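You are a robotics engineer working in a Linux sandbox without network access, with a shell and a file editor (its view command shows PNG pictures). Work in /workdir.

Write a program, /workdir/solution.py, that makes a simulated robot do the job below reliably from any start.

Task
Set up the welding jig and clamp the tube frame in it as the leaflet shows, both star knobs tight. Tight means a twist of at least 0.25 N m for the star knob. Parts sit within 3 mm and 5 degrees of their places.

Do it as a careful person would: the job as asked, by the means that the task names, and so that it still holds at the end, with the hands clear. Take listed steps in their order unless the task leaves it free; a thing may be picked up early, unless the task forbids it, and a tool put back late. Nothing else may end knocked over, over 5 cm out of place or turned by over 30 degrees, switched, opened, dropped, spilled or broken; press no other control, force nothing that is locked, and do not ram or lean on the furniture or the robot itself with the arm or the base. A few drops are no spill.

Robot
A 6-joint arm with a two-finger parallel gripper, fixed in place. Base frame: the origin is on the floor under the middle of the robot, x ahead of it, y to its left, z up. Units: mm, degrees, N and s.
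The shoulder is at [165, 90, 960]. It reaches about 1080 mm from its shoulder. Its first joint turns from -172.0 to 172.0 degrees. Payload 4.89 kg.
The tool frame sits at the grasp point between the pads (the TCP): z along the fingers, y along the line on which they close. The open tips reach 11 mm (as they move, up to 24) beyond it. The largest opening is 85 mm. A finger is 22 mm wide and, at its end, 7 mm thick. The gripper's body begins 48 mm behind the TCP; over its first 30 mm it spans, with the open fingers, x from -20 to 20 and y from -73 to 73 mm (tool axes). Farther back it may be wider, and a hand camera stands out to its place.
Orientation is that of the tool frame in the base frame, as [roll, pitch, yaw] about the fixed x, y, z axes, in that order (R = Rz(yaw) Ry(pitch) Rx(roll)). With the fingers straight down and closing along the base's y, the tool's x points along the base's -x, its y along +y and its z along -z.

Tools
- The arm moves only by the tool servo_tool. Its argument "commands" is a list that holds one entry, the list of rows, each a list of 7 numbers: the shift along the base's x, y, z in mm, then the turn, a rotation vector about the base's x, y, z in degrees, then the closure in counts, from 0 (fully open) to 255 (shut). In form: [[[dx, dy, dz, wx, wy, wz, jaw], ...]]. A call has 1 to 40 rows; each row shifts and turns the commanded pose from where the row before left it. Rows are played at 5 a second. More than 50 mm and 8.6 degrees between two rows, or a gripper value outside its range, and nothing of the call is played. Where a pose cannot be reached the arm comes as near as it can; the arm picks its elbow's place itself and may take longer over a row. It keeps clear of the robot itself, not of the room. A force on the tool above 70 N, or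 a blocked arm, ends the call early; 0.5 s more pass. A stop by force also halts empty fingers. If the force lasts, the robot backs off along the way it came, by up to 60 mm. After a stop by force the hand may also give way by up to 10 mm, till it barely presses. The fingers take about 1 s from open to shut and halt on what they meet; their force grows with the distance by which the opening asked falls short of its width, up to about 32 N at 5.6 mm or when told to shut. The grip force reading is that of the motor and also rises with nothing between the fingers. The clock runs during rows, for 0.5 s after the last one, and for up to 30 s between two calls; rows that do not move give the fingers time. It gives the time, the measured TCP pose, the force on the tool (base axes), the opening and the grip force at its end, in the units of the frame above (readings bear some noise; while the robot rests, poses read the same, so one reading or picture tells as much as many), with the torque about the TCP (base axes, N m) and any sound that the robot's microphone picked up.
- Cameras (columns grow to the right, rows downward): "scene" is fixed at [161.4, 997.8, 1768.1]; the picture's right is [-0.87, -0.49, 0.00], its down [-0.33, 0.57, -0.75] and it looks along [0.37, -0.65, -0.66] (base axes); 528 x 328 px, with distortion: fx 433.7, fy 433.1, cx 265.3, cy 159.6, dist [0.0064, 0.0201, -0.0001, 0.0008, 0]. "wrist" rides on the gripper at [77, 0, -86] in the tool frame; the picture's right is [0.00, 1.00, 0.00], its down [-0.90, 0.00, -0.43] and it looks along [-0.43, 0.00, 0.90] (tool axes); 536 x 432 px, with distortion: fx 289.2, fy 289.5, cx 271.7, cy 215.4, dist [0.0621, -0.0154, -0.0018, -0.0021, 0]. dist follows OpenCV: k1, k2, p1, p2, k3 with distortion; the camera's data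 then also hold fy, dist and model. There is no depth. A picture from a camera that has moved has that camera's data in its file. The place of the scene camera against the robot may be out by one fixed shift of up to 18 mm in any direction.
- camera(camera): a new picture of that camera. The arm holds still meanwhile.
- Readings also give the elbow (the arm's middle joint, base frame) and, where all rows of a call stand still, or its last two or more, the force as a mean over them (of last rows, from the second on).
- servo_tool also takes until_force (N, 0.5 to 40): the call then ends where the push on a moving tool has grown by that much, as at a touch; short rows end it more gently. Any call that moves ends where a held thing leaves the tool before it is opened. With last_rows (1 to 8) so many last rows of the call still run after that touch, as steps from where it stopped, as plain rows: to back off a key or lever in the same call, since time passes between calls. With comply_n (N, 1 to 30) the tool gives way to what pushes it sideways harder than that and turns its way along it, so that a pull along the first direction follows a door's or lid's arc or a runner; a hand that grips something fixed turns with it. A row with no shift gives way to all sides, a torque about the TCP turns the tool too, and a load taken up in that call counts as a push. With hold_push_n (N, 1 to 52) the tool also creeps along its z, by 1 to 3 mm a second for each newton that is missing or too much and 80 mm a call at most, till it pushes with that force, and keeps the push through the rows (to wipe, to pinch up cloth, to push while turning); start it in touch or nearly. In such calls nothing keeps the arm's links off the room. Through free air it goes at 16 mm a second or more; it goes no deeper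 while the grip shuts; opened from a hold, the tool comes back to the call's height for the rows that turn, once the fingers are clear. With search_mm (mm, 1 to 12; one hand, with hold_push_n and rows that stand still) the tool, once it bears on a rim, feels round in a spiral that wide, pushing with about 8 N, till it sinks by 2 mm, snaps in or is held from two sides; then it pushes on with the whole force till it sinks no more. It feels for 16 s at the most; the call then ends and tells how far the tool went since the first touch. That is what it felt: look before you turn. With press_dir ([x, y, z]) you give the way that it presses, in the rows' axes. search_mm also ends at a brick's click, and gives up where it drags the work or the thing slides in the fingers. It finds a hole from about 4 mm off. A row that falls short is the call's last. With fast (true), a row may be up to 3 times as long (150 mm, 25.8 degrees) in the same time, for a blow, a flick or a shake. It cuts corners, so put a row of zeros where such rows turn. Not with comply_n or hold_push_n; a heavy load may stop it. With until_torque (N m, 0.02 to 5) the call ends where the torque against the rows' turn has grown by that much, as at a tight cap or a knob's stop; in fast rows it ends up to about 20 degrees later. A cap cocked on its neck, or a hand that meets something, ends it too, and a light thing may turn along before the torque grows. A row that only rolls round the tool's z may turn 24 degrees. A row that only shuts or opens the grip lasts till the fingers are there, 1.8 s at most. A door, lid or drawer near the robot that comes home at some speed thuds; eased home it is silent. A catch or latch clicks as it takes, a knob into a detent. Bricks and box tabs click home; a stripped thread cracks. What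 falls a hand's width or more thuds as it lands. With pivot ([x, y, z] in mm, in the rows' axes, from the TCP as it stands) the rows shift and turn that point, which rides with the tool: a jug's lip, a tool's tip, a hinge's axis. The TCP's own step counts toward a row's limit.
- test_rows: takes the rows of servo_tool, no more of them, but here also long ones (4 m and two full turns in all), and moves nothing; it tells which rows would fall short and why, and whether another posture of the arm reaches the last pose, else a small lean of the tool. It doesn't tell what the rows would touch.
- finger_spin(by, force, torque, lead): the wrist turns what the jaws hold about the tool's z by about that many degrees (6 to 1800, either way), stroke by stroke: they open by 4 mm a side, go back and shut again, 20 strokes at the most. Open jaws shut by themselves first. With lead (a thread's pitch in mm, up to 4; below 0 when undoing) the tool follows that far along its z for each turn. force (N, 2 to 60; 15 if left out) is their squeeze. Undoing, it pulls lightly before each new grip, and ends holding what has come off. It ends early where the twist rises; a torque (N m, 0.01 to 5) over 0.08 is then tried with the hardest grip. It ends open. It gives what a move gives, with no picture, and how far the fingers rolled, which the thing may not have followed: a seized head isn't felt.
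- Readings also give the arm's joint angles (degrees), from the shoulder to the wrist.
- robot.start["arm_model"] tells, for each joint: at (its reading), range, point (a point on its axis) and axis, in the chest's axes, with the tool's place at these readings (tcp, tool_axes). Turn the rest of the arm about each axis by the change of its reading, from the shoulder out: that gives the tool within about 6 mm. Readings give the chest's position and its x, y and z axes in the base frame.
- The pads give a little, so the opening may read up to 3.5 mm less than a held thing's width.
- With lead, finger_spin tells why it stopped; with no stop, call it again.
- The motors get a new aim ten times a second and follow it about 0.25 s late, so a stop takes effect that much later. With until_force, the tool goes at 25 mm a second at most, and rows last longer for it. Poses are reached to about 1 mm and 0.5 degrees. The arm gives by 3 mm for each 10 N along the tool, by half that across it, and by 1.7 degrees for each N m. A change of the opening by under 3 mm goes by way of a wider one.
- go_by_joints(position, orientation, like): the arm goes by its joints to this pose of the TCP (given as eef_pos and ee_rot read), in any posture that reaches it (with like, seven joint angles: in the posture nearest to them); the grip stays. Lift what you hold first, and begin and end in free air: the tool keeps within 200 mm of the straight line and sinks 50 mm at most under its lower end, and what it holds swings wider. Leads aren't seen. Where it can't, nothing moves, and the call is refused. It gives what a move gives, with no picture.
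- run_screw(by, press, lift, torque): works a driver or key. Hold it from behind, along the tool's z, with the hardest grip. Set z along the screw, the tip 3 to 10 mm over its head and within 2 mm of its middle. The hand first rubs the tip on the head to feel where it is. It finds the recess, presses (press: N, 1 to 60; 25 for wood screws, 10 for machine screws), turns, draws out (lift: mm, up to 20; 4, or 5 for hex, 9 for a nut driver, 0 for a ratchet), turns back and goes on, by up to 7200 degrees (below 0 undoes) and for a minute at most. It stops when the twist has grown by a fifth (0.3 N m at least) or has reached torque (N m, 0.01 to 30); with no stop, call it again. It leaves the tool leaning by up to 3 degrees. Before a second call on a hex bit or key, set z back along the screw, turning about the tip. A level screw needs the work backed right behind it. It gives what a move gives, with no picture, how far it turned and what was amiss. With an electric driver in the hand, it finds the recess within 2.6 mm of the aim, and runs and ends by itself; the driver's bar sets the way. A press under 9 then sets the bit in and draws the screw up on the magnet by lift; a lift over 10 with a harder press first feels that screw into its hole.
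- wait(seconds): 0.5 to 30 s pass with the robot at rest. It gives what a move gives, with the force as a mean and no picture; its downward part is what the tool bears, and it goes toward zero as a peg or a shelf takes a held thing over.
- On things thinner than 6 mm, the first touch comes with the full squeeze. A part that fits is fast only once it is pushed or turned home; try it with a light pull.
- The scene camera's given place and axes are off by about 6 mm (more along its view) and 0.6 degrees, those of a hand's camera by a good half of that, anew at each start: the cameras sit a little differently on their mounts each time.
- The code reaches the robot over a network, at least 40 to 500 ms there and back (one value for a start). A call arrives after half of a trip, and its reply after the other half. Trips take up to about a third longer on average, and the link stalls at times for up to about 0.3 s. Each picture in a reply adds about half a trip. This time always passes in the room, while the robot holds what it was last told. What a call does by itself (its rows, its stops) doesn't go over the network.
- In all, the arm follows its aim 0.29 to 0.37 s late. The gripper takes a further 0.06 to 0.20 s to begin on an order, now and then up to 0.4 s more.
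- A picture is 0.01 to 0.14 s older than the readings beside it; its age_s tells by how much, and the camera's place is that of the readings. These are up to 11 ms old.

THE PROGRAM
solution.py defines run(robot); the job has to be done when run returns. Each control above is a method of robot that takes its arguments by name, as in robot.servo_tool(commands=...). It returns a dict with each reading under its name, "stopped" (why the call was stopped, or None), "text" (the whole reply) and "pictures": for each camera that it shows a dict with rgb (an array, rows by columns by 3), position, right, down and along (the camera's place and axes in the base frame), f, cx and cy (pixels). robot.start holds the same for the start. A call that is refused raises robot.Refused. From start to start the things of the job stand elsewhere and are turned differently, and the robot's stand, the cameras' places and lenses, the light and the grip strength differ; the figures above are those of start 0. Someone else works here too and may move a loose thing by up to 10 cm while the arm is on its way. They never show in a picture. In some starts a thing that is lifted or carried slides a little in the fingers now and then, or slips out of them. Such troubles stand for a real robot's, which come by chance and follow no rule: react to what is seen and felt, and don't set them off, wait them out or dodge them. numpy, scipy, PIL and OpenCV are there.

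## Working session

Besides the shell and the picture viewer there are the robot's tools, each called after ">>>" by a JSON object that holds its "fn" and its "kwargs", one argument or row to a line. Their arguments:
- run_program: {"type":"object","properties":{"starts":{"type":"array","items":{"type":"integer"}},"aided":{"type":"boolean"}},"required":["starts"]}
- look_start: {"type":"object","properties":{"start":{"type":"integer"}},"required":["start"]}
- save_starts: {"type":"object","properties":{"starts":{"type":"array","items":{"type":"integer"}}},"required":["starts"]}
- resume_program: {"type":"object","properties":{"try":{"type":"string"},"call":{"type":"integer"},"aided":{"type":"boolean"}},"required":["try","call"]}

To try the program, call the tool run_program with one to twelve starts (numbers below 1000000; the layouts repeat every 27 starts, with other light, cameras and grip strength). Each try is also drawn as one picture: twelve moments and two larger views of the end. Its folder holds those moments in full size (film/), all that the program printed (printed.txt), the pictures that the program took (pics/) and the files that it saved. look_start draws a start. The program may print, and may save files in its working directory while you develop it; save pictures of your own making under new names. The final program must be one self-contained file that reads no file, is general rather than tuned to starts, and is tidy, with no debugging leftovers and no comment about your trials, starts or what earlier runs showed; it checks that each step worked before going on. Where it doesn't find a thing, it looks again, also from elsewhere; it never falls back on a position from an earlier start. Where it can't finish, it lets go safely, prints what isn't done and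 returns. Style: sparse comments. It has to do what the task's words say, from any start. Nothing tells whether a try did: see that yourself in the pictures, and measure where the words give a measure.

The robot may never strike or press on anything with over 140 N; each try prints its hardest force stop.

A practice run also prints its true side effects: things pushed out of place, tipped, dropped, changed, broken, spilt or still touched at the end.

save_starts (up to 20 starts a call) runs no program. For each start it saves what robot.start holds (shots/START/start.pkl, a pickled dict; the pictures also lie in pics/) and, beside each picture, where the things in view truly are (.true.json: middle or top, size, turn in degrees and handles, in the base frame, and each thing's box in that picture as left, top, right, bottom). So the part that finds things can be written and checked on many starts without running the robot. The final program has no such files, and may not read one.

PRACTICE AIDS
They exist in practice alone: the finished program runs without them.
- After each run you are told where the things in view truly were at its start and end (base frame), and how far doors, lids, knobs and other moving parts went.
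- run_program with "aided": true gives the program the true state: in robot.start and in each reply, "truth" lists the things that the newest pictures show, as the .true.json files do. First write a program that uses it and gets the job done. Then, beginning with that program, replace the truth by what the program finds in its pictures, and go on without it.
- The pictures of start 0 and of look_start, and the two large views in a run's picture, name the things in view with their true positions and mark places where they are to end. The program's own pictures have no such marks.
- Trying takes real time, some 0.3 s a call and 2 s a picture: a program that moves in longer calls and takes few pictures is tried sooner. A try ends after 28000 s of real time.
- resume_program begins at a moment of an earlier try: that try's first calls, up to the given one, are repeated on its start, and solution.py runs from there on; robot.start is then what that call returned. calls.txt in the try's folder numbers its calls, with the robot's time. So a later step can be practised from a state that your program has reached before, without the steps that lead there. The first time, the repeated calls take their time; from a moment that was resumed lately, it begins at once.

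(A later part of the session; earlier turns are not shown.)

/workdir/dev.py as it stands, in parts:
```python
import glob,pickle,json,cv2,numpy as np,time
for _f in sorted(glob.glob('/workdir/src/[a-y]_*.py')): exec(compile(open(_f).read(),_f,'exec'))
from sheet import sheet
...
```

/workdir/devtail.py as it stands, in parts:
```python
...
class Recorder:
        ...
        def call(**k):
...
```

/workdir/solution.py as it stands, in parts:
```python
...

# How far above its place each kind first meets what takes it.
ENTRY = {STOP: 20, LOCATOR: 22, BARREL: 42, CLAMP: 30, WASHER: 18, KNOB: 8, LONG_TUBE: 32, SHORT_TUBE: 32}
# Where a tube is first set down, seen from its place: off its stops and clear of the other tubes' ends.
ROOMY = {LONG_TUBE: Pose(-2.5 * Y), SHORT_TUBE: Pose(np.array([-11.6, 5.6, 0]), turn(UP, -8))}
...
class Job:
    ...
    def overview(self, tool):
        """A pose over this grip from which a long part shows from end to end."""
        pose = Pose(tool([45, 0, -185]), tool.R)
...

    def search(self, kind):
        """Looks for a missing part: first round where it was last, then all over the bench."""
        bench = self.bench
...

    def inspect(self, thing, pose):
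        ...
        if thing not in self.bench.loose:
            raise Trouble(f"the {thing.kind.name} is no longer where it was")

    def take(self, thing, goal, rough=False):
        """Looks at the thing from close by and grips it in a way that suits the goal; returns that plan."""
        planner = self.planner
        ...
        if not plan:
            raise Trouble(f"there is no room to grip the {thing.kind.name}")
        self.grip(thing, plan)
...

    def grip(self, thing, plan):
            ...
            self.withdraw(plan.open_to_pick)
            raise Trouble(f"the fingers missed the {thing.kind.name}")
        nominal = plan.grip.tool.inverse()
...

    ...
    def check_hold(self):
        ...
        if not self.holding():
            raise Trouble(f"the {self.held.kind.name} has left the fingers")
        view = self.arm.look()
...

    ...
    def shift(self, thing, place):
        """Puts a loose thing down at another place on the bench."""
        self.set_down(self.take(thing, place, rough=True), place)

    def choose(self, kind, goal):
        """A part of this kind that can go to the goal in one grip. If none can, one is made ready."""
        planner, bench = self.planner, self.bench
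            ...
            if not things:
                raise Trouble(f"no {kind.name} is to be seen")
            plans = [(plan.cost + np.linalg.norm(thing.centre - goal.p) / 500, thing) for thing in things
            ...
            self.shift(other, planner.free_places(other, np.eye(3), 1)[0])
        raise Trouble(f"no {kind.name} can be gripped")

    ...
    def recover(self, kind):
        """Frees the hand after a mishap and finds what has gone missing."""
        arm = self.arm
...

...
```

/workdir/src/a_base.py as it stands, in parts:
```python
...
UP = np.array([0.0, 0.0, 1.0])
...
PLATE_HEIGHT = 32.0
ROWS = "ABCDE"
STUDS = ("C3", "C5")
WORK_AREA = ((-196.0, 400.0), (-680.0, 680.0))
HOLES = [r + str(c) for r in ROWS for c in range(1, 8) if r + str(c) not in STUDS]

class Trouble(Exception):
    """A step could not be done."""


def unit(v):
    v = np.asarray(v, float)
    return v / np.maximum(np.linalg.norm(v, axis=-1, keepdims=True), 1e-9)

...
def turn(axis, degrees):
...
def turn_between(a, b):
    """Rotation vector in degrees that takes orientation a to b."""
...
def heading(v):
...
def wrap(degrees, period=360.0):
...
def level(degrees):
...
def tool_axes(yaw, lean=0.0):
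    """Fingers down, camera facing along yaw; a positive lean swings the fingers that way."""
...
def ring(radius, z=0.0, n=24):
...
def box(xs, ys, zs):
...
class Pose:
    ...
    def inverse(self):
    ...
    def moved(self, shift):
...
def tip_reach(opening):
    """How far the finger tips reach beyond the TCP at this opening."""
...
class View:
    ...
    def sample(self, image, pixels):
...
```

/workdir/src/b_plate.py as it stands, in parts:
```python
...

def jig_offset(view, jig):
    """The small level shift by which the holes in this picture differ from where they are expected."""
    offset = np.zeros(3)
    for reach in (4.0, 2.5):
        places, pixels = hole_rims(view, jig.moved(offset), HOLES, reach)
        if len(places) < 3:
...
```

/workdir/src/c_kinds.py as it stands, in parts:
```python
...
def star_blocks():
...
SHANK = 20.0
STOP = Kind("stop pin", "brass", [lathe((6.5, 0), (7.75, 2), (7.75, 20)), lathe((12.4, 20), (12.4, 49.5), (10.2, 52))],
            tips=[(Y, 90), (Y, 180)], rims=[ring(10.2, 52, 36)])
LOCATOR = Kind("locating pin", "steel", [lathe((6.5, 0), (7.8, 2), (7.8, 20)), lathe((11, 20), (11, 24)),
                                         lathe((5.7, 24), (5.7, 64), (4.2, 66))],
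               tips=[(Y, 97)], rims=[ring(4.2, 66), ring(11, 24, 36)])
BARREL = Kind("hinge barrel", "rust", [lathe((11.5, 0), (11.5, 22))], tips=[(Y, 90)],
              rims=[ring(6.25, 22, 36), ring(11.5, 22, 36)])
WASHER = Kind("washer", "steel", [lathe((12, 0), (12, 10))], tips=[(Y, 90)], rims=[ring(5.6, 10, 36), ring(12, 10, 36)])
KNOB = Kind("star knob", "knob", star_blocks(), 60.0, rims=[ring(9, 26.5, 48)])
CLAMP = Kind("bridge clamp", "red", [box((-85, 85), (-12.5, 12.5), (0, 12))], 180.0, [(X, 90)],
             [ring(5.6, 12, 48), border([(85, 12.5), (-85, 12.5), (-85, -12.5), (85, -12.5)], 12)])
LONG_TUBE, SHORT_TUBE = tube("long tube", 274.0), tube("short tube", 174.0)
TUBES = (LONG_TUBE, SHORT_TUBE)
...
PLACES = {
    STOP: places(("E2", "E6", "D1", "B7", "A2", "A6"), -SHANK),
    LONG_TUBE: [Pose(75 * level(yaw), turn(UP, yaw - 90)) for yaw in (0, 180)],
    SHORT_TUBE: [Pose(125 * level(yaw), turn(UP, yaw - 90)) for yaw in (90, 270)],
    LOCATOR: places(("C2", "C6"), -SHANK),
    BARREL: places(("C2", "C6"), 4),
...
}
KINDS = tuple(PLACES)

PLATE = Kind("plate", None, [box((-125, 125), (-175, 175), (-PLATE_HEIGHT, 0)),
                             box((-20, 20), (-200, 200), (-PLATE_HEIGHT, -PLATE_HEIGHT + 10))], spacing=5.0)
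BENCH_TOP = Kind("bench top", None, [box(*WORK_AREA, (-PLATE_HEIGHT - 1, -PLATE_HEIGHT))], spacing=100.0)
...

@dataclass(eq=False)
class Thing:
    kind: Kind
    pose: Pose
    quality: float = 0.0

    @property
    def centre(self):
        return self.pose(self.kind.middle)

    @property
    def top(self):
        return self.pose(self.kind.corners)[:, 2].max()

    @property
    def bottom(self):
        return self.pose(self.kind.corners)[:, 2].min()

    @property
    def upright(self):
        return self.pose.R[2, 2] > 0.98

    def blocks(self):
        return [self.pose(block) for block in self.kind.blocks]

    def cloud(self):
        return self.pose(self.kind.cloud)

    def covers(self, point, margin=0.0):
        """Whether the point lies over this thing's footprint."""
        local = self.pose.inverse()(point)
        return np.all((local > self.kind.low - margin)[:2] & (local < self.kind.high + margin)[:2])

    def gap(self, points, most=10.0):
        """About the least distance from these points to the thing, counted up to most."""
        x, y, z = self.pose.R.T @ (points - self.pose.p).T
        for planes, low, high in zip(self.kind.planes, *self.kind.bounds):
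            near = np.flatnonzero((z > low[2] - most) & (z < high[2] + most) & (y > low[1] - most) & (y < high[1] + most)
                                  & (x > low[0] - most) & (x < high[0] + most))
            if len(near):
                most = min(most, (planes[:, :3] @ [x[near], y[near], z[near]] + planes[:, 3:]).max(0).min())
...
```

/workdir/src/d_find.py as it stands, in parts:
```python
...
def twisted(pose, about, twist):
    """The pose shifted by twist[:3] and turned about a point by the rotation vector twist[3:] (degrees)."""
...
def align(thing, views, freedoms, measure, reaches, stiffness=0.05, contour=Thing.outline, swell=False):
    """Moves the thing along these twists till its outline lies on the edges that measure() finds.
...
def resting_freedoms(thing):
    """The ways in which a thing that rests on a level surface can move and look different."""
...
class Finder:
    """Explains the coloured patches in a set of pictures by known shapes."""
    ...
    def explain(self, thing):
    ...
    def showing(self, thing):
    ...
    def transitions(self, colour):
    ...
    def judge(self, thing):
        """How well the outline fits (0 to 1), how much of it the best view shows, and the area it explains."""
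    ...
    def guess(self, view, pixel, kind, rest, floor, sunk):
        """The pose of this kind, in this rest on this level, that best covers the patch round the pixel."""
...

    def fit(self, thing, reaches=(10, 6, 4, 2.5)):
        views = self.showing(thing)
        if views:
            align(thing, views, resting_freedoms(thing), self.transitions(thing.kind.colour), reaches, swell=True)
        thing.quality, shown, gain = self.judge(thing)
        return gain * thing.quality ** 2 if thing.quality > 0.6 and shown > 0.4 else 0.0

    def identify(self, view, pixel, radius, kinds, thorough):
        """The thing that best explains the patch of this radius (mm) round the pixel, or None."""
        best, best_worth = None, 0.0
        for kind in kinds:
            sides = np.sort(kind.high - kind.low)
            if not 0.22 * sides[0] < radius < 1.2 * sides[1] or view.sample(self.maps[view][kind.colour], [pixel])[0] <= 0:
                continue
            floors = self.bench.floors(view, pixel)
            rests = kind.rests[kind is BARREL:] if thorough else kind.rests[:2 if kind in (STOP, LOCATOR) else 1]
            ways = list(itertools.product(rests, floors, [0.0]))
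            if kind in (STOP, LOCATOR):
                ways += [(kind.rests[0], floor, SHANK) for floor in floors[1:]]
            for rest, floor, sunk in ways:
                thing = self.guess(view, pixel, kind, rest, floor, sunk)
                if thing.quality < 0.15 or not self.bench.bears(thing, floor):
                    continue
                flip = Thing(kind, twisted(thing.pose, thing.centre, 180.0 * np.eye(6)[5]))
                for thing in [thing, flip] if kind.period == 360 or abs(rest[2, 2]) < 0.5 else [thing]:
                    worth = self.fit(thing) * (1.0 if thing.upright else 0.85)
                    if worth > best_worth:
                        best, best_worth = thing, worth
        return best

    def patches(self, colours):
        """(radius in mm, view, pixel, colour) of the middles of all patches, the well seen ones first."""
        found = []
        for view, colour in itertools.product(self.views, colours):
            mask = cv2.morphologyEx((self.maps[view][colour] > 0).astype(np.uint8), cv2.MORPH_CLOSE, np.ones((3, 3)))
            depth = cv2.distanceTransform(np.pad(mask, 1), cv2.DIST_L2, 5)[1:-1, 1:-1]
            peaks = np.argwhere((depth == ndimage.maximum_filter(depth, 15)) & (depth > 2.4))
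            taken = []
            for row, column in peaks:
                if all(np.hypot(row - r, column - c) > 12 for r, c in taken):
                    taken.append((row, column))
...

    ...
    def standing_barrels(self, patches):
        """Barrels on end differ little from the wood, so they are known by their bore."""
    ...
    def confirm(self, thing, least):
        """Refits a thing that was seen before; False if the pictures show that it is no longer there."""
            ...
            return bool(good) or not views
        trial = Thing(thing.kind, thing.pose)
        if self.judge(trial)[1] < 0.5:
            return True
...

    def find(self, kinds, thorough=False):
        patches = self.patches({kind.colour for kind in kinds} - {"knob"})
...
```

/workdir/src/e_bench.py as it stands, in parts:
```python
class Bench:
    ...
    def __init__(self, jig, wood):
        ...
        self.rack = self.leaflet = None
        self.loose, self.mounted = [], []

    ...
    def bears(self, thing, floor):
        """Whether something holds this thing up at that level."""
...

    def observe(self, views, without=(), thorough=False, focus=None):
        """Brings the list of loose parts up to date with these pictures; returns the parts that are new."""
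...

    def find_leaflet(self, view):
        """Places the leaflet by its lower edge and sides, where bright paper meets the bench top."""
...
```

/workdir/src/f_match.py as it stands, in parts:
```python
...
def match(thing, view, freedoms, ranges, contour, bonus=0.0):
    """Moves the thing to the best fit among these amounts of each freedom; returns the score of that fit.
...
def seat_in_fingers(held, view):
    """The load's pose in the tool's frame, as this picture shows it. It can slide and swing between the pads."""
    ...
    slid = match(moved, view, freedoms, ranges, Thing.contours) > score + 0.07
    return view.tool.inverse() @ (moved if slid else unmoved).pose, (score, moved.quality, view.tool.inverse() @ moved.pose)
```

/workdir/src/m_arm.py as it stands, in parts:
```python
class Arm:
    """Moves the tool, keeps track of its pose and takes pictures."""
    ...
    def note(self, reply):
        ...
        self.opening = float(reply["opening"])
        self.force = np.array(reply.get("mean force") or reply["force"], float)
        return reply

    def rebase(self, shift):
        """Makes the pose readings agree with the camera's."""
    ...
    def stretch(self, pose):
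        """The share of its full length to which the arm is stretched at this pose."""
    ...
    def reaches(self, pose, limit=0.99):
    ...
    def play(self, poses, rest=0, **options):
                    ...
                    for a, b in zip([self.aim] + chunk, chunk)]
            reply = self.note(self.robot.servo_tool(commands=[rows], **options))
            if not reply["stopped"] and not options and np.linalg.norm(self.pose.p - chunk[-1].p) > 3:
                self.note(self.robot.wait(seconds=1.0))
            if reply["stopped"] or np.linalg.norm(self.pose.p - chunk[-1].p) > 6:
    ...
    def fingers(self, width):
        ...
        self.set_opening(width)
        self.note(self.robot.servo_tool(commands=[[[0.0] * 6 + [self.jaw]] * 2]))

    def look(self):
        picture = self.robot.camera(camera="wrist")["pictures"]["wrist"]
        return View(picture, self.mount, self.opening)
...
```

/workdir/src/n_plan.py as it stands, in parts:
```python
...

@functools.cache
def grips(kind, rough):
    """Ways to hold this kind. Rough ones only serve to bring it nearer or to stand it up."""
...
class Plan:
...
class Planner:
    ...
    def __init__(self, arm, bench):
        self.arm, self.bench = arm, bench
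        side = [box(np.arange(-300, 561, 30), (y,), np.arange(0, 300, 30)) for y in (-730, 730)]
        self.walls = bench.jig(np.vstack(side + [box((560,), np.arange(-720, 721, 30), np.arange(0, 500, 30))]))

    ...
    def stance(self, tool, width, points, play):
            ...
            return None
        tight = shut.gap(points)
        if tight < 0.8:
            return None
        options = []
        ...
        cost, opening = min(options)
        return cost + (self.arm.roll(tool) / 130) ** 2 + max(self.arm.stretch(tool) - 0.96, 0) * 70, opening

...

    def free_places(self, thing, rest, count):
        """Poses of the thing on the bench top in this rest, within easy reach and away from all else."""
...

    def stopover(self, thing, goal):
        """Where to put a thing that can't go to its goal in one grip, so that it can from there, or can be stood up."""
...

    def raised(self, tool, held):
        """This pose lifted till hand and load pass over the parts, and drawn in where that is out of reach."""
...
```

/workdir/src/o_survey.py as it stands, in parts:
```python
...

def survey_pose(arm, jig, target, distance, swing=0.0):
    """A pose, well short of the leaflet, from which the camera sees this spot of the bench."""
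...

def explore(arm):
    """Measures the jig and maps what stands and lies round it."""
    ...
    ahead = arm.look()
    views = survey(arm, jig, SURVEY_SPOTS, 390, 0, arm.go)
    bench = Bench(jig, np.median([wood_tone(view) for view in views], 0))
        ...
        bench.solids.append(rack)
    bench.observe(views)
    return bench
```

View /workdir/tmp/a.png

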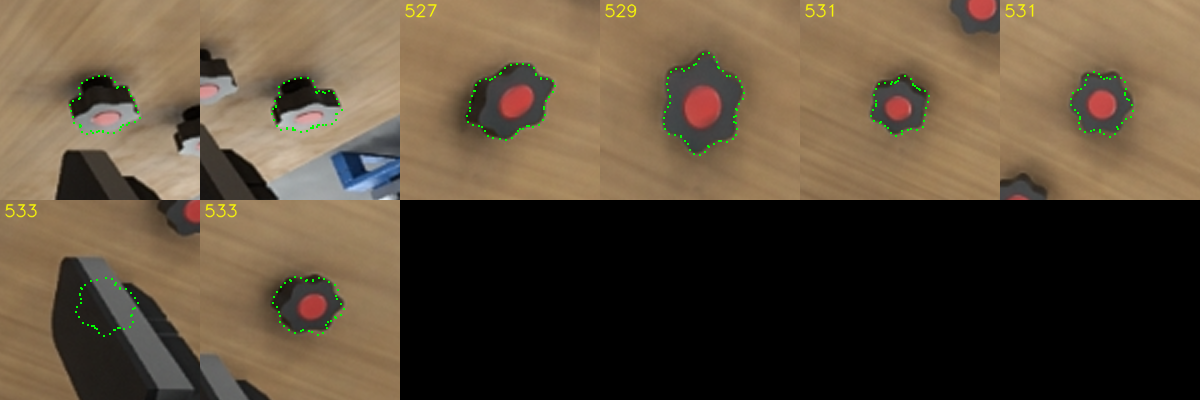

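```bash
cd /workdir && cp -r src tmp/src_v2 && python - <<'E'
import re
def sub(f,a,b):
    s=open('src/'+f).read(); assert s.count(a)==1,(f,a,s.count(a)); open('src/'+f,'w').write(s.replace(a,b))
def between(f,a,b,new):
    s=open('src/'+f).read(); i=s.index(a); j=s.index(b,i) if b else len(s); open('src/'+f,'w').write(s[:i]+new+s[j:])

sub('b_plate.py','\n\n\n\ndef jig_offset','\n\n\ndef jig_offset')
sub('c_kinds.py','star_blocks(), 60.0, rims=','star_blocks(), 60.0, [(X, 90), (X, 72), (X, 180)], rims=')
sub('c_kinds.py','    quality: float = 0.0\n','    quality: float = 0.0\n    askew: bool = False\n')

between('d_find.py','    def fit(self','    def patches','''    def fit(self, thing, reaches=(10, 6, 4, 2.5)):
        """Fits the thing to the pictures; returns how much it is worth as an explanation of them."""
        views = self.showing(thing)
        if views:
            freedoms = np.eye(6) if thing.askew and len(views) > 1 else resting_freedoms(thing)
            align(thing, views, freedoms, self.transitions(thing.kind.colour), reaches, swell=True)
        thing.quality, shown, gain = self.judge(thing)
        sound = thing.quality > 0.6 and shown > 0.4 and thing.bottom > self.bench.table - 3
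        return gain * thing.quality ** 2 if sound else 0.0

    def guesses(self, view, pixel, kind, thorough):
        """Poses in which this kind may be resting at the pixel."""
        floors = self.bench.floors(view, pixel)
        rests = kind.rests[kind is BARREL:] if thorough else kind.rests[:2 if kind in (STOP, LOCATOR) else 1]
        ways = list(itertools.product(rests, floors, [0.0]))
        if kind in (STOP, LOCATOR):
            ways += [(kind.rests[0], floor, SHANK) for floor in floors[1:]]
        for rest, floor, sunk in ways:
            thing = self.guess(view, pixel, kind, rest, floor, sunk)
            if thing.quality > 0.15 and self.bench.bears(thing, floor):
                if kind.period == 360 or abs(rest[2, 2]) < 0.5:
                    yield Thing(kind, twisted(thing.pose, thing.centre, 180.0 * np.eye(6)[5]))
                yield thing

    def identify(self, view, pixel, radius, kinds, lost):
        """The thing that best explains the patch of this radius (mm) round the pixel, or None."""
        fits = []
        for kind in kinds:
            sides = np.sort(kind.high - kind.low)
            if 0.22 * sides[0] < radius < 1.2 * sides[1] and view.sample(self.maps[view][kind.colour], [pixel])[0] > 0:
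                fits += [(self.fit(thing) * (1.0 if thing.upright or kind.long else 0.85), thing)
                         for thing in self.guesses(view, pixel, kind, kind in lost)]
        worth, best = max(fits, key=lambda fit: fit[0], default=(0, None))
        if best and best.quality < 0.9:
            for _, thing in fits:
                if thing.kind in lost and thing.quality > 0.25 and len(self.showing(thing)) > 1:
                    trial = Thing(thing.kind, thing.pose, askew=True)
                    fits = fits + [(0.7 * self.fit(trial, (14, 10, 10, 6, 4, 2.5)) * (trial.quality > 0.8), trial)]
            worth, best = max(fits, key=lambda fit: fit[0])
        return best if worth > 0 else None

''')
between('d_find.py','    def find(self',None,'''    def find(self, kinds, lost=()):
        """Things of these kinds that the pictures show. Lost ones may have come to rest in any way."""
        patches = self.patches({kind.colour for kind in kinds} - {"knob"})
        things = self.standing_barrels(patches) if BARREL in kinds else []
        for radius, _, view, pixel, colour in sorted(patches, key=lambda patch: patch[4] == "rust"):
            if view.sample(self.maps[view][colour], [pixel])[0] > 0 and (BARREL in lost or colour != "rust"):
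                thing = self.identify(view, pixel, radius, [k for k in kinds if k.colour == colour or k is KNOB], lost)
                if thing:
                    things.append(thing)
                    self.explain(thing)
        return things
''')
sub('d_find.py','        trial = Thing(thing.kind, thing.pose)\n        if self.judge','        trial = Thing(thing.kind, thing.pose, askew=thing.askew)\n        if self.judge')

between('e_bench.py','    def observe','    def find_leaflet','''    def observe(self, views, focus=None, thorough=True):
        """Brings the list of loose parts up to date with these pictures; returns the parts that are new."""
        finder = Finder(self, views, self.mounted)
        distance = lambda thing: min(np.linalg.norm(thing.centre - view.pose.p) for view in views)
        for thing in sorted(self.loose, key=distance):
            if distance(thing) > 360 and thing is not focus or finder.confirm(thing, 0.6 if thing is focus else 0.4):
                finder.explain(thing)
            else:
                self.loose.remove(thing)
        lost = [kind for kind in KINDS if self.lacks(kind)]
        new = [thing for thing in finder.find(KINDS, lost if thorough else ())
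               if thing.kind in lost or thing.quality > 0.85 and distance(thing) < 360]
        self.loose += new
        return new

    def lacks(self, kind):
        return sum(thing.kind is kind for thing in self.loose + self.mounted) < len(PLACES[kind])

    def things(self):
        return self.solids + self.studs + [self.leaflet] + self.mounted + self.loose + self.unknown

''')
sub('e_bench.py','self.loose, self.mounted = [], []','self.loose, self.mounted, self.unknown = [], [], []')
sub('f_match.py','(moved if slid else unmoved).pose, (score, moved.quality, view.tool.inverse() @ moved.pose)','(moved if slid else unmoved).pose')

between('n_plan.py','@dataclass\nclass Grip','@functools.cache\ndef symmetries','''@dataclass
class Grip:
    """A way to hold a part: the tool's pose in the part's frame, the part's axis that is pinched, and a cost."""
    tool: Pose
    across: np.ndarray
    width: float
    cost: float


@functools.cache
def grips(kind, rough):
    """Ways to hold this kind. Rough ones only serve to bring it nearer or to stand it up."""
    width, height, depth = HOLDS[kind]
    height = 44 if kind is LOCATOR and rough else height
    shifts = np.arange(-1, 1.1, 1 / 3) * kind.high[0] * (0.7 if rough else 0.2) if kind.long else (0, -4, 4, -7, 7)
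    widest = (60 if kind.long else 180) if rough else 0 if kind is KNOB else 30
    flips = (0, 180) if kind.period == 360 else (0,)
    ways = []
    for lean, shift, less, flip, side in itertools.product(
            np.arange(-widest, widest + 1, 7.5), shifts, np.arange(0, depth + 4, 2.5), flips,
            (0, -8, 8, -16, 16) if kind.long and rough else (0,)):
        axes = tool_axes(flip, lean) @ turn(X, side)
        tool = Pose(np.array([shift, 0, height]) - axes[:, 2] * (tip_reach(width) - depth + less), axes)
        contact = box((shift * kind.long,), (0,), np.arange(2 * height - kind.height, kind.height))
        x, _, z = tool.inverse()(contact).T
        if np.sum((np.abs(x) < 9.5) & (z < tip_reach(width) - 2.4)) >= 4:
            ways.append(Grip(tool, Y, width, abs(shift) / (12 if kind.long else 8) + less / 2 + abs(side) / 2))
    for lean, shift, past, flip, roll in itertools.product(
            np.arange(-45, 46, 15) if kind.long else (0,), shifts, (7, 3, -1, -4) if kind.height < 30 else (7, 3), flips,
            (90, -90) if rough else ()):
        axes = turn(X, roll) @ tool_axes(flip, lean)
        tool = Pose(kind.middle + shift * X - axes[:, 2] * (tip_reach(kind.height) - past), axes)
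        ways.append(Grip(tool, UP, kind.height, 2 + abs(shift) / 12 - past / 5))
    return ways


def tilts(ways, poses):
    """For each grip and each pose of the part, the fingers' angle from straight down; 180 where a pad would be under it."""
    ups = np.array([pose.R[2] for pose in poses]).T
    slant = np.abs([grip.across for grip in ways] @ ups)
    angles = np.degrees(np.arccos(np.clip([-grip.tool.R[:, 2] for grip in ways] @ ups, -1, 1)))
    return np.where(slant < slant.min(1, keepdims=True) + 0.1, angles, 180.0)


''')
sub('n_plan.py','        self.arm, self.bench = arm, bench\n','        self.arm, self.bench = arm, bench\n        self.failed = []\n')
sub('n_plan.py','''        tight = shut.gap(points)
        if tight < 0.8:
''','''        tight = shut.gap(points)
        if tight < 0.8 or any(np.linalg.norm(tool.p - bad.p) < 3 and np.abs(tool.R - bad.R).max() < 0.2 for bad in self.failed):
''')
between('n_plan.py','        return cost + (self.arm.roll','    def free_places','''        return cost + max(self.arm.stretch(tool) - 0.96, 0) * 70, opening

    def best_stance(self, grip, poses, angles, points, play):
        """(cost, opening, tool pose) of the best way to have this grip on the part in one of these poses, or None."""
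        tools = [(pose @ grip.tool, angle) for pose, angle in zip(poses, angles) if angle < 63]
        options = [(angle / 15 + (self.arm.roll(tool) / 130) ** 2, tool) for tool, angle in tools]
        best = None
        for cost, tool in sorted(options, key=lambda option: option[0]):
            if best and best[0] < cost + 0.3:
                break
            stance = self.stance(tool, grip.width, points, play)
            if stance and (best is None or cost + stance[0] < best[0]):
                best = cost + stance[0], stance[1], tool
        return best

    def plan(self, thing, goal, rough=False, limit=np.inf, ignore=None):
        """The best way to bring this thing to the goal pose in one grip, or None."""
        kind, ways = thing.kind, grips(thing.kind, rough)
        spins = symmetries(STOP if kind is KNOB else kind)
        starts = [thing.pose @ s for s in (spins if rough else symmetries(kind))]
        ends = [goal @ s for s in spins]
        here, there = self.obstacles(thing.centre, ignore or thing), self.obstacles(goal.p, ignore or thing)
        first, last = tilts(ways, starts), tilts(ways, ends)
        least = [grip.cost for grip in ways] + (first.min(1) + last.min(1)) / 15
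        least[np.maximum(first.min(1), last.min(1)) > 63] = np.inf
        best = None
        for i in np.argsort(least, kind="stable"):
            if least[i] >= (best.cost - 1.0 if best else limit):
                break
            pick = self.best_stance(ways[i], starts, first[i], here, (14, 10, 7))
            put = pick and self.best_stance(ways[i], ends, last[i], there, (8, 5))
            if put and (best is None or ways[i].cost + pick[0] + put[0] < best.cost):
                best = Plan(ways[i], pick[2], put[2], pick[1], put[1], ways[i].cost + pick[0] + put[0])
        return best

''')
between('n_plan.py','    def stopover','    def raised','''    def cheapest(self, thing, places, limit=16):
        """Which of these places the thing is most easily brought to, or None."""
        best = None
        for place in places:
            plan = self.plan(thing, place, True, limit - 1)
            if plan and (best is None or plan.cost < limit):
                best, limit = place, min(plan.cost, limit)
        return best

    def stopover(self, thing, goal=None):
        """Where to put a thing so that it gets a step nearer to standing upright within reach of the goal, or None."""
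        kind, table = thing.kind, self.bench.table
        usable = lambda place, end, rough, limit: self.plan(Thing(kind, place), end, rough, limit, ignore=thing)
        stood_up = lambda place: Pose(np.r_[Thing(kind, place).centre[:2], table])
        upright = (place for place in self.free_places(thing, kind.rests[0], 4)[:12] if not goal or usable(place, goal, False, 6))
        tipping = (place.moved(5 * UP) for angle in (35, -35) if kind.height < 26 and not thing.upright
                   for place in self.free_places(thing, turn(X, angle), 1))
        lying = (place for place in self.free_places(thing, kind.rests[1], 2)
                 if not kind.long and usable(place, stood_up(place), True, 14))
        return self.cheapest(thing, upright) or self.cheapest(thing, tipping) or self.cheapest(thing, lying)

    def parking(self, held, width):
        """A plan that leaves the load, as it is held now, on a free part of the bench top; or None."""
        grip = Grip(held.pose.inverse(), held.pose.R[1], width, 0.0)
        thing = Thing(held.kind, self.arm.pose @ held.pose)
        for rest in held.kind.rests:
            for place in self.free_places(thing, rest, 3):
                ends = [place @ s for s in symmetries(held.kind)]
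                put = self.best_stance(grip, ends, tilts([grip], ends)[0], self.obstacles(place.p), (8, 5))
                if put:
                    return Plan(grip, self.arm.pose, put[2], width, put[1], put[0])
        return None

''')

between('o_survey.py','def survey_pose','def explore','''def survey_pose(arm, jig, target, distance, swing, steepest):
    """A pose, well short of the leaflet, from which the camera sees this spot of the bench."""
    yaw = heading(jig.R[:, 0])
    yaw += wrap(arm.facing(target) - yaw) / 2
    for share, pitch in itertools.product((1, 0.5), range(steepest, 57, 6)):
        pose = camera_pose(target, distance, yaw + share * swing, pitch)
        if arm.reaches(pose) and jig.inverse()(pose.p)[0] < 150:
            return pose
    return None


def survey(arm, jig, go, spots, distance, swing=0.0, steepest=8):
    """Pictures of these spots of the bench top, which are given in the jig's frame."""
    views = []
    for x, y in spots:
        pose = survey_pose(arm, jig, jig([x, y, -PLATE_HEIGHT]), distance, swing, steepest)
        if pose:
            go(pose)
            views.append(arm.look())
    return views


''')
sub('o_survey.py','survey(arm, jig, SURVEY_SPOTS, 390, 0, arm.go)','survey(arm, jig, arm.go, SURVEY_SPOTS, 390)')
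sub('o_survey.py','bench.observe(views)','bench.observe(views, thorough=False)')

sub('m_arm.py','''    def rebase(self''','''    def call(self, control, **arguments):
        try:
            return getattr(self.robot, control)(**arguments)
        except self.robot.Refused as refusal:
            raise Trouble(f"the robot refused a call: {refusal}") from refusal

    def wait(self, seconds):
        self.note(self.call("wait", seconds=seconds))

    def rebase(self''')
sub('m_arm.py','self.note(self.robot.servo_tool(commands=[rows], **options))','self.note(self.call("servo_tool", commands=[rows], **options))')
sub('m_arm.py','self.note(self.robot.wait(seconds=1.0))','self.wait(1.0)')
sub('m_arm.py','self.note(self.robot.servo_tool(commands=[[[0.0] * 6 + [self.jaw]] * 2]))','self.note(self.call("servo_tool", commands=[[[0.0] * 6 + [self.jaw]] * 2]))')
sub('m_arm.py','self.robot.camera(camera="wrist")','self.call("camera", camera="wrist")')
sub('m_arm.py','''    def look(self):''','''    def spin(self, degrees, **options):
        """Turns what the fingers hold along a thread; returns why that ended early, or None."""
        self.note(self.call("finger_spin", by=degrees, lead=float(np.sign(degrees)) * THREAD_PITCH, **options))
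        self.aim = self.pose
        return self.reply["stopped"]

    def look(self):''')
sub('m_arm.py','''        self.force = np.array(reply.get("mean force") or reply["force"], float)\n''','')
sub('a_base.py','STUDS = ("C3", "C5")\n','STUDS = ("C3", "C5")\nTHREAD_PITCH = 1.5\n')
E
grep -h -A3 "finge " runs/012_start3/log.txt | cut -c1-900 | head -12; grep -h "< measure" runs/012_start3/log.txt runs/012_start17/log.txt | grep -v " 0.00" | cut -c1-100
```

```text
453 finge n0 d[0.0, 0.0, 0.0] j0 by=1800 force=15 torque=0.45 lead=1.5 -> t922 [749.9, -100.0, 858.5] [-179.8, -0.4, 5.6] F[-0.1, 0.1, 0.0] M[0.02, 0.03, 0.02] o54.2  'time: 922.4\neef_pos: [749.9, -100.0, 858.5]\nee_rot: [-179.8, -0.4, 5.6]\nforce: [-0.1, 0.1, 0.0]\nmean force: [0.22, 0.07, -0.02]\nmoment: [0.02, 0.03, 0.02]\nopening: 54.2\ngrip_force: 0.0\njoint angles: [-19.4, 35.7, 0.0, 85.8, 121.9, 89.7, 155.0]\nelbow: [295.9, -74.0, 1302.3]\nchest position: [-0.0, 0.0, 960.0]\nchest axes: [[1.0, 0.0, 0.0], [0.0, 1.0, 0.0], [0.0, 0.0, 1.0]]\nfingers rolled: 1060.0\nstrokes: 7'
454 finge n0 d[0.0, 0.0, 0.0] j0 by=1800 force=15 torque=0.45 lead=1.5 -> t984 [749.5, -100.3, 856.3] [179.7, 0.2, 82.1] F[0.4, -0.3, -0.2] M[-0.01, 0.02, -0.02] o54.2 the twist at the wrist rose to the torque asked for 'time: 983.7\neef_pos: [749.5, -100.3, 856.3]\nee_rot: [179.7, 0.2, 82.1]\nforce: [0.4, -0.3, -0.2]\nmean force: [0.02, -0.06, 0.2]\nmoment: [-0.01, 0.02, -0.02]\nopening: 54.2\ngrip_force: 0.0\njoint angles: [-19.3, 35.9, 0.0, 85.9, 122.2, 90.2, 78.6]\nelbow: [296.1, -77.7, 1307.2]\nchest position: [-0.0, 0.0, 960.0]\nchest axes: [[1.0, 0.0, 0.0], [0.0, 1.0, 0.0], [0.0, 0.0, 1.0]]\nfingers rolled: 666.0\nstrokes: 6\nstopped: the twist at the wrist rose to the torque asked for'
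454 > withdraw 45
455 servo n2 d[0.0, 0.0, 0.0] j119  -> t985 [749.5, -100.2, 856.3] [179.7, 0.2, 82.2] F[-0.1, -0.2, 0.6] M[-0.01, 0.0, -0.03] o45.0 
456 servo n4 d[-0.1, 0.1, 30.0] j119  -> t987 [750.6, -99.5, 887.2] [179.7, 0.2, 82.2] F[0.3, -0.4, 0.8] M[0.0, -0.01, 0.01] o45.0 
--
477 finge n0 d[0.0, 0.0, 0.0] j0 by=1800 force=15 torque=0.45 lead=1.5 -> t1088 [750.0, -200.3, 857.3] [-179.4, 0.4, -0.5] F[0.1, -0.2, 0.0] M[0.0, 0.03, 0.01] o53.7  'time: 1088.3\neef_pos: [750.0, -200.3, 857.3]\nee_rot: [-179.4, 0.4, -0.5]\nforce: [0.1, -0.2, 0.0]\nmean force: [-0.03, -0.26, 0.12]\nmoment: [0.0, 0.03, 0.01]\nopening: 53.7\ngrip_force: 0.1\njoint angles: [-27.0, 38.7, 0.0, 80.4, 118.5, 89.7, 153.4]\nelbow: [299.5, -115.9, 1289.0]\nchest position: [-0.0, 0.0, 960.0]\nchest axes: [[1.0, 0.0, 0.0], [0.0, 1.0, 0.0], [0.0, 0.0, 1.0]]\nfingers rolled: 1050.0\nstrokes: 7'
478 finge n0 d[0.0, 0.0, 0.0] j0 by=1800 force=15 torque=0.45 lead=1.5 -> t1151 [749.8, -200.3, 856.1] [-179.9, -1.1, 66.0] F[0.2, -0.9, 0.6] M[0.01, 0.01, -0.02] o53.7 the twist at the wrist rose to the torque asked for 'time: 1150.7\neef_pos: [749.8, -200.3, 856.1]\nee_rot: [-179.9, -1.1, 66.0]\nforce: [0.2, -0.9, 0.6]\nmean force: [-0.08, 0.3, 0.1]\nmoment: [0.01, 0.01, -0.02]\nopening: 53.7\ngrip_force: 0.0\njoint angles: [-27.3, 38.5, 0.0, 81.1, 119.6, 88.9, 86.7]\nelbow: [300.2, -114.3, 1293.1]\nchest position: [-0.0, 0.0, 960.0]\nchest axes: [[1.0, 0.0, 0.0], [0.0, 1.0, 0.0], [0.0, 0.0, 1.0]]\nfingers rolled: 666.0\nstrokes: 6\nstopped: the twist at the wrist rose to the torque asked for'
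478 > withdraw 45
479 servo n2 d[0.0, 0.0, 0.0] j119  -> t1152 [749.8, -200.4, 856.2] [180.0, -1.1, 66.0] F[-0.5, -0.4, 0.9] M[0.01, 0.01, 0.0] o45.3 
480 servo n4 d[-0.2, -0.5, 30.0] j119  -> t1154 [749.0, -199.7, 886.8] [180.0, -1.1, 66.0] F[0.0, 0.3, 0.1] M[0.03, -0.01, 0.0] o45.3 
177 < measure [long tube@[821.8, -151.2, 785.0], 0.95]
187 < measure [long tube@[824.5, -150.7, 785.0], 0.95]
211 < measure [long tube@[675.2, -149.4, 785.0], 0.95]
225 < measure [long tube@[674.8, -151.3, 785.0], 0.95]
247 < measure [short tube@[738.9, -20.5, 785.0], 0.92]
259 < measure [short tube@[750.2, -24.9, 785.0], 0.89]
277 < measure [short tube@[763.3, -282.3, 785.0], 0.92]
289 < measure [short tube@[748.8, -274.8, 785.0], 0.90]
382 < measure [bridge clamp@[750.4, -99.5, 803.5], 0.94]
402 < measure [bridge clamp@[749.1, -200.2, 803.5], 0.94]
196 < measure [long tube@[818.9, -52.2, 784.9], 0.95]
210 < measure [long tube@[823.9, -51.8, 784.9], 0.95]
254 < measure [long tube@[676.1, -50.9, 784.9], 0.95]
271 < measure [long tube@[674.1, -51.6, 784.9], 0.95]
289 < measure [short tube@[738.0, 80.6, 784.9], 0.92]
300 < measure [short tube@[747.6, 74.4, 784.9], 0.91]
322 < measure [short tube@[762.4, -181.3, 784.9], 0.92]
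338 < measure [short tube@[748.2, -175.5, 784.9], 0.91]
532 < measure [bridge clamp@[748.4, -1.3, 803.4], 0.94]
558 < measure [bridge clamp@[748.4, -100.7, 803.4], 0.94]
```

```bash
cd /workdir && sed -i 's/(X, 72)/(X, 62)/' src/c_kinds.py && cat > src/p_job.py <<'E'


# How far above its place each kind first meets what takes it.
ENTRY = {STOP: 20, LOCATOR: 22, BARREL: 42, CLAMP: 30, WASHER: 18, KNOB: 8, LONG_TUBE: 32, SHORT_TUBE: 32}
# Where a tube is first set down, seen from its place: off its stops and clear of the other tubes' ends.
ROOMY = {LONG_TUBE: Pose(-2.5 * Y), SHORT_TUBE: Pose(np.array([-11.6, 5.6, 0]), turn(UP, -8))}
TWIST = 0.45
FAR_SPOTS = ((330, -330), (330, -580), (100, -640), (-120, -620), (-130, -120), (-130, 120), (-120, 620), (100, 620),
             (330, 560), (330, 320), (220, 120), (220, -120))


class Handler:
    """Finds, takes, carries and sets down the loose parts."""

    def __init__(self, arm, bench):
        self.arm, self.bench = arm, bench
        self.planner = Planner(arm, bench)
        self.held = None
        self.width = 0.0
        self.last_seen = {}

    def travel(self, goal):
        self.arm.go(*self.planner.way(goal, self.held), step=20 if self.held else 45)

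    def overview(self, tool):
        """A pose over this grip from which a long part shows from end to end."""
        return self.planner.raised(Pose(tool([45, 0, -185]), tool.R), None)

    def pictures(self, spots, *how):
        self.arm.set_opening(85)
        return survey(self.arm, self.bench.jig, self.travel, spots, *how)

    def study(self, thing):
        """Forgets how a thing lies and works that out anew, from three sides."""
        spot = self.bench.jig.inverse()(thing.centre)[:2]
        self.last_seen[thing.kind] = thing.centre
        views = [view for swing, steepest in ((70, 32), (-70, 32), (0, 8))
                 for view in self.pictures([spot], 320 if thing.kind.long else 250, swing, steepest)]
        if thing in self.bench.loose:
            self.bench.loose.remove(thing)
        if views:
            self.bench.observe(views)

    def search(self, kind):
        """Looks for a missing part: first round where it was last, then all over the bench."""
        bench = self.bench
        spot = bench.jig.inverse()(self.last_seen.get(kind, bench.jig.p))[:2]
        around = np.clip(spot + ring(140, 0, 5)[:, :2], (-130, -600), (330, 600))
        for spots, *how in (([spot], 360), (around, 300), (SURVEY_SPOTS, 390), (FAR_SPOTS, 330), (SURVEY_SPOTS, 330, 70, 26)):
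            views = self.pictures(spots, *how) if bench.lacks(kind) else []
            for thing in bench.observe(views) if views else ():
                if thing.kind is kind and thing in bench.loose:
                    self.study(thing)

    def inspect(self, thing, pose):
        self.arm.set_opening(85)
        self.travel(pose)
        self.last_seen[thing.kind] = thing.centre
        new = self.bench.observe([self.arm.look()], focus=thing)
        if thing not in self.bench.loose:
            for other in new:
                if other.kind is thing.kind and other in self.bench.loose:
                    self.study(other)
            raise Trouble(f"the {thing.kind.name} is no longer where it was")

    def take(self, thing, goal, rough=False):
        """Looks at the thing from close by and grips it in a way that suits the goal; returns that plan."""
        planner = self.planner
        plan = planner.plan(thing, goal, rough)
        if plan and thing.kind.long:
            self.inspect(thing, self.overview(plan.pick))
            plan = planner.plan(thing, goal, rough)
        if plan:
            self.inspect(thing, planner.standoff(plan.pick))
            plan = planner.plan(thing, goal, rough)
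        if not plan:
            raise Trouble(f"there is no room to grip the {thing.kind.name}")
        if not self.grip(thing, plan):
            self.study(thing)
            raise Trouble(f"the fingers missed the {thing.kind.name}")
        self.bench.loose.remove(thing)
        return plan

    def grip(self, thing, plan):
        """Closes the fingers on the thing; False, with the hand drawn back, if that fails."""
        arm, standoff = self.arm, self.planner.standoff(plan.pick)
        arm.set_opening(plan.open_to_pick)
        if np.linalg.norm(arm.aim.p - standoff.p) > 25 or np.linalg.norm(turn_between(arm.aim.R, standoff.R)) > 10:
            self.travel(standoff)
        else:
            arm.play(arm.route([standoff]), rest=2)
        blocked = arm.move(plan.pick, step=5, until_force=6)
        if not blocked:
            arm.settle(plan.pick, 0.8)
            arm.fingers(0)
        if blocked or abs(arm.opening - plan.grip.width) > 4.5:
            self.planner.failed.append(plan.pick)
            self.withdraw(plan.open_to_pick)
            return False
        nominal = plan.grip.tool.inverse()
        measured = arm.pose.inverse() @ plan.pick @ nominal
        self.held = Thing(thing.kind, Pose(np.array([measured.p[0], nominal.p[1], measured.p[2]]), nominal.R))
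        self.width = arm.opening
        return True

    def withdraw(self, opening):
        arm = self.arm
        arm.fingers(opening)
        self.held = None
        arm.go(self.planner.standoff(arm.aim, 30), step=10)
        arm.go(self.planner.standoff(arm.aim, 45), step=25)

    def holding(self):
        return self.held is not None and self.arm.opening > 0.6 * self.width

    def check_hold(self):
        if not self.holding():
            raise Trouble(f"the {self.held.kind.name} has left the fingers")

    def aim_load(self, plan):
        """Measures how the load sits in the fingers; returns the tool's pose that brings it to the plan's goal."""
        self.check_hold()
        view = self.arm.look()
        if self.held.kind not in TUBES:
            self.held.pose = seat_in_fingers(self.held, view)
        return self.put(plan).moved(jig_offset(view, self.bench.jig) * self.bench.plate.covers(plan.put.p))

    def put(self, plan):
        return plan.put @ plan.grip.tool.inverse() @ self.held.pose.inverse()

    def lower(self, tool, above):
        """Lowers the load till it bears; returns by how much it stops short of this pose."""
        if not self.arm.move(tool.moved(above * UP), step=10, until_force=8):
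            self.arm.settle(tool.moved(above * UP), 0.4)
            self.arm.move(tool.moved(-1.5 * UP), step=2.5, until_force=8)
        self.check_hold()
        return self.arm.pose.p[2] - tool.p[2]

    def set_down(self, plan):
        """Leaves the load on the bench top; returns it as a loose thing."""
        self.travel(plan.put.moved(30 * UP))
        thing = Thing(self.held.kind, plan.put @ plan.grip.tool.inverse())
        if self.lower(self.aim_load(plan), 6) > 12:
            self.bench.unknown.append(thing)
            raise Trouble(f"something is in the way where the {thing.kind.name} was to stand")
        self.withdraw(plan.open_to_leave)
        self.bench.loose.append(thing)
        return thing

    def shift(self, thing, place):
        """Puts a loose thing down at another place on the bench."""
        self.study(self.set_down(self.take(thing, place, rough=True)))

    def drag(self, thing):
        """Presses the finger tips on a thing that can't be gripped and draws it away from what hems it in."""
        arm, planner = self.arm, self.planner
        points = planner.obstacles(thing.centre, thing)
        points = points[points[:, 2] > thing.bottom + 3]
        room = lambda way: sum(Thing(thing.kind, thing.pose.moved(far * way)).gap(points, 30) for far in (5, 15, 35))
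        way = max((level(yaw) for yaw in range(0, 360, 15)), key=lambda way: room(way) - way @ level(arm.facing(thing.centre)))
        axes = [tool_axes(arm.facing(thing.centre) + swing, lean) for lean in (0, 15, 30) for swing in (0, 90, -90)]
        tools = [Pose(np.r_[thing.centre[:2], thing.top] - tip_reach(0) * R[:, 2], R) for R in axes]
        tool = next((tool for tool in tools if planner.stance(tool, 0, points, (0,))), None)
        if not tool:
            raise Trouble(f"the {thing.kind.name} is out of the fingers' reach")
        arm.set_opening(0)
        self.travel(planner.standoff(tool))
        arm.move(planner.standoff(tool, -8), step=4, until_force=4)
        arm.move(arm.aim.moved(30 * way), step=3, hold_push_n=6)
        arm.aim = arm.pose
        self.withdraw(0)
        self.study(thing)

    def free(self, things, goal):
        """Does one move toward having one of these things ready to go to the goal."""
        planner, bench = self.planner, self.bench
        for thing in things:
            place = planner.stopover(thing, goal)
            if place:
                return self.shift(thing, place)
        for thing in things:
            gaps = {other: thing.gap(other.cloud(), 50) for other in bench.loose if other is not thing}
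            for other in sorted((other for other in gaps if gaps[other] < 50), key=gaps.get):
                place = planner.stopover(other)
                if place:
                    return self.shift(other, place)
        self.drag(things[0])

    def choose(self, kind, goal):
        """A part of this kind that can go to the goal in one grip. If none can, one is made ready."""
        planner, bench = self.planner, self.bench
        for _ in range(8):
            self.search(kind) if all(thing.kind is not kind for thing in bench.loose) else None
            things = sorted((thing for thing in bench.loose if thing.kind is kind),
                            key=lambda thing: (not thing.upright, np.linalg.norm(thing.centre - self.arm.base)))
            if not things:
                raise Missing(f"no {kind.name} is to be seen")
            askew = [thing for thing in bench.loose if thing.askew]
            plans = [(plan.cost + np.linalg.norm(thing.centre - goal.p) / 500, thing) for thing in things
                     for plan in [planner.plan(thing, goal, limit=6)] if plan]
            place = askew and planner.stopover(askew[0])
            if place:
                self.shift(askew[0], place)
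            elif plans:
                return min(plans, key=lambda option: option[0])[1]
            else:
                self.free(things, goal)
        raise Trouble(f"no {kind.name} can be gripped")

    def recover(self):
        """Frees the hand after a mishap and finds what has gone missing."""
        arm, held = self.arm, self.held
        if self.holding():
            arm.go(self.planner.raised(arm.aim, held), step=10)
            plan = self.planner.parking(held, self.width)
            if not plan:
                raise Trouble(f"there is no room to put down the {held.kind.name}")
            self.study(self.set_down(plan))
        elif held:
            self.last_seen[held.kind], self.held = arm.pose(held.centre), None
            arm.wait(2.0)
        while self.last_seen:
            kind = next(iter(self.last_seen))
            self.search(kind)
            self.last_seen.pop(kind)
E
cat > src/q_job.py <<'E'


class Job(Handler):
    """Mounts the parts in the leaflet's order and checks each of them."""

    def __init__(self, arm, bench):
        super().__init__(arm, bench)
        self.goals = {}

    def open_places(self):
        return [(kind, place) for kind, places in PLACES.items() for place in places
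                if not any(place is taken for taken in self.goals.values())]

    def feel_in(self, tool):
        """Works a part that has caught on an edge down into its place; returns by how much it stops short."""
        arm = self.arm
        arm.play([arm.aim] * 3, hold_push_n=10, search_mm=4, press_dir=[0, 0, -1])
        arm.aim = arm.pose
        arm.move(Pose(np.r_[arm.pose.p[:2], tool.p[2] - 1.5], tool.R), step=2.5, until_force=8)
        self.check_hold()
        return arm.pose.p[2] - tool.p[2]

    def insert(self, plan):
        """Brings the load down into its hole, over its pin or between its stops."""
        kind = self.held.kind
        for _ in range(3):
            self.travel(plan.put.moved((ENTRY[kind] + 20) * UP))
            tool = self.aim_load(plan)
            short = self.lower(tool, ENTRY[kind] + 2)
            if short > 2 and kind not in TUBES + (KNOB,):
                short = self.feel_in(tool)
            if short < (ENTRY[KNOB] + 8 if kind is KNOB else min(ENTRY[kind] - 7, 18)):
                return tool
            self.arm.go(tool.moved((ENTRY[kind] + 20) * UP), step=5)
        raise Trouble(f"the {kind.name} does not go into its place")

    def tighten(self, tool):
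        """Screws the knob down; whether it took the full twist."""
        for _ in range(4):
            why = self.arm.spin(1800, force=15, torque=TWIST) or ""
            if "torque asked for" in why or self.arm.pose.p[2] < tool.p[2] - 3:
                break
        return "torque asked for" in why

    def over(self, thing, other_side=False):
        """A pose from which the camera has a clear view of a mounted part."""
        yaws = heading(thing.pose.R[:, 0]) + np.array([0, 180]) if thing.kind.long else self.arm.facing(thing.centre) + np.array([0, 100])
        tools = sorted((Pose(thing.centre + 15 * UP, tool_axes(yaw)) for yaw in yaws), key=lambda tool: abs(self.arm.roll(tool)))
        tool = tools[other_side and self.arm.reaches(tools[1])]
        return self.overview(tool) if thing.kind.long else self.planner.raised(self.planner.standoff(tool, 100), None)

    def measure(self, thing):
        """Corrects a mounted part's pose from a new picture; False if it isn't there."""
        self.arm.set_opening(85)
        for other_side in (False, True):
            self.travel(self.over(thing, other_side))
            view = self.arm.look()
            offset = jig_offset(view, self.bench.jig)
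            seen = Thing(thing.kind, thing.pose.moved(offset))
            if seat_on_jig(seen, view) > 0.6:
                thing.pose = seen.pose.moved(-offset)
                return True
        return False

    def errors(self, thing):
        """How far, in mm and degrees, a mounted part is from its place."""
        goal = self.bench.jig @ self.goals[thing]
        swing = wrap(heading(thing.pose.R[:, 0]) - heading(goal.R[:, 0]), 180) * thing.kind.long
        return np.linalg.norm(thing.pose.p - goal.p), abs(swing)

    def nudge(self, thing):
        """Grips a part that sits near its place and moves it home."""
        arm, goal = self.arm, self.bench.jig @ self.goals[thing]
        plan = self.planner.plan(thing, goal @ Pose(0.3 * Y) if thing.kind in TUBES else goal, short=True)
        if plan and self.grip(thing, plan):
            tool = self.put(plan)
            if thing.kind.long:
                arm.move(tool, step=2, until_force=10)
                arm.settle(tool, 0.5)
            else:
                self.feel_in(tool)
            self.withdraw(plan.open_to_leave)
            thing.pose = goal

    def true_up(self, thing, within):
        """Checks a mounted part and corrects it. One that is gone or can't be corrected counts as loose again."""
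        for attempt in range(4):
            if not self.measure(thing):
                break
            distance, swing = self.errors(thing)
            if distance < within + 0.3 * attempt and swing < 2.5:
                return
            if attempt == 3 or thing.kind is KNOB:
                break
            self.nudge(thing)
        self.reject(thing)

    def reject(self, thing):
        if thing.kind is KNOB:
            self.unscrew(thing)
        self.bench.mounted.remove(thing)
        del self.goals[thing]
        if not self.held:
            self.study(thing)
        raise Trouble(f"the {thing.kind.name} does not sit in its place")

    def unscrew(self, thing):
        plan = self.planner.plan(thing, thing.pose, short=True)
        if plan and self.grip(thing, plan):
            for _ in range(3):
                if self.arm.spin(-1800, force=30) and self.arm.opening < self.width + 6:
                    break
            self.arm.fingers(0)

    def mount(self, kind, place):
        goal = self.bench.jig @ place
        first = goal @ ROOMY[kind] if kind in TUBES else goal
        plan = self.take(self.choose(kind, first), first)
        tool = self.insert(plan)
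        fast = kind is not KNOB or self.tighten(tool)
        thing = Thing(kind, first)
        self.bench.mounted.append(thing)
        self.goals[thing] = place
        self.withdraw(plan.open_to_leave + 6 * (kind is KNOB))
        if not fast:
            self.reject(thing)
        self.true_up(thing, 1.2 if kind in TUBES else 2.0)

    def long_parts(self):
        return [thing for thing in self.bench.mounted if thing.kind.long]

    def do(self):
        """Works through the leaflet; returns why it had to give up, or None."""
        mishaps, checked = [], set()
        while self.open_places():
            kind, place = self.open_places()[0]
            try:
                if mishaps:
                    self.recover()
                if kind in (LOCATOR, CLAMP, KNOB) and kind not in checked:
                    for thing in self.long_parts():
                        self.true_up(thing, 1.8)
                    checked.add(kind)
                self.mount(kind, place)
                mishaps = []
            except Trouble as trouble:
                mishaps.append(trouble)
                if len(mishaps) > 8 or sum(isinstance(mishap, Missing) for mishap in mishaps) > 1:
                    return trouble
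        return None

    def faults(self):
        """What a last look shows to be amiss with the frame and the clamps."""
        return [f"a {thing.kind.name} is off its place" for thing in self.long_parts()
                if not self.measure(thing) or np.any(np.greater(self.errors(thing), (3, 5)))]

    def stand_clear(self):
        """Leaves any load on the bench and lifts the hand away from the work."""
        self.last_seen = {}
        if self.holding():
            self.recover()
        self.arm.set_opening(85)
        self.travel(Pose(self.bench.jig([-120, 0, 260]), tool_axes(self.arm.facing(self.bench.jig.p))))
E
cat > src/z_run.py <<'E'


def run(robot):
    arm, job, faults = Arm(robot), None, []
    try:
        job = Job(arm, explore(arm))
        trouble = job.do()
        faults += [str(trouble)] if trouble else job.faults()
        job.stand_clear()
    except Trouble as trouble:
        faults.append(str(trouble))
    left = [kind.name for kind, _ in job.open_places()] if job else [kind.name for kind in KINDS]
    if left:
        faults.append("still to be mounted: " + ", ".join(left))
    print("Not done: " + "; ".join(faults) if faults else "The frame is clamped in the jig and both knobs are tight.")
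E
python - <<'E'
def sub(f,a,b):
    s=open('/workdir/src/'+f).read(); assert s.count(a)==1,(f,a,s.count(a)); open('/workdir/src/'+f,'w').write(s.replace(a,b))
sub('a_base.py','''    """A step could not be done."""
''','''    """A step could not be done."""


class Missing(Trouble):
    """A part is nowhere on the bench."""
''')
open('/workdir/src/f_match.py','a').write('''

def seat_on_jig(thing, view):
    """Fits a mounted part in the ways in which it can be off its place; returns the score of that fit."""
    along, across, rise, swing = np.r_[thing.pose.R[:, 0], 0, 0, 0], np.r_[thing.pose.R[:, 1], 0, 0, 0], *np.eye(6)[[2, 5]]
    if thing.kind in TUBES:
        freedoms, ranges = [along, across, swing], [np.arange(-20, 21, 2.0), np.arange(-5, 5.1, 1.0), np.arange(-4, 4.1, 1.0)]
    elif thing.kind is CLAMP:
        freedoms, ranges = [rise, swing], [np.arange(-2, 20, 1.0), np.arange(-30, 30.1, 1.0)]
    else:
        freedoms, ranges = [rise], [np.arange(-2, ENTRY[thing.kind], 0.7)]
    return match(thing, view, np.array(freedoms), ranges, Thing.rims, 0.03)
''')
sub('p_job.py','''# How far above its place each kind first meets what takes it.
ENTRY = {STOP: 20, LOCATOR: 22, BARREL: 42, CLAMP: 30, WASHER: 18, KNOB: 8, LONG_TUBE: 32, SHORT_TUBE: 32}
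''','')
sub('c_kinds.py','KINDS = tuple(PLACES)\n','''KINDS = tuple(PLACES)
# How far above its place each kind first meets what takes it.
ENTRY = {STOP: 20, LOCATOR: 22, BARREL: 42, CLAMP: 30, WASHER: 18, KNOB: 8, LONG_TUBE: 32, SHORT_TUBE: 32}
''')
sub('p_job.py','''            self.search(kind) if all(thing.kind is not kind for thing in bench.loose) else None
''','''            if all(thing.kind is not kind for thing in bench.loose):
                self.search(kind)
''')
E
```

```text
(no output)
```

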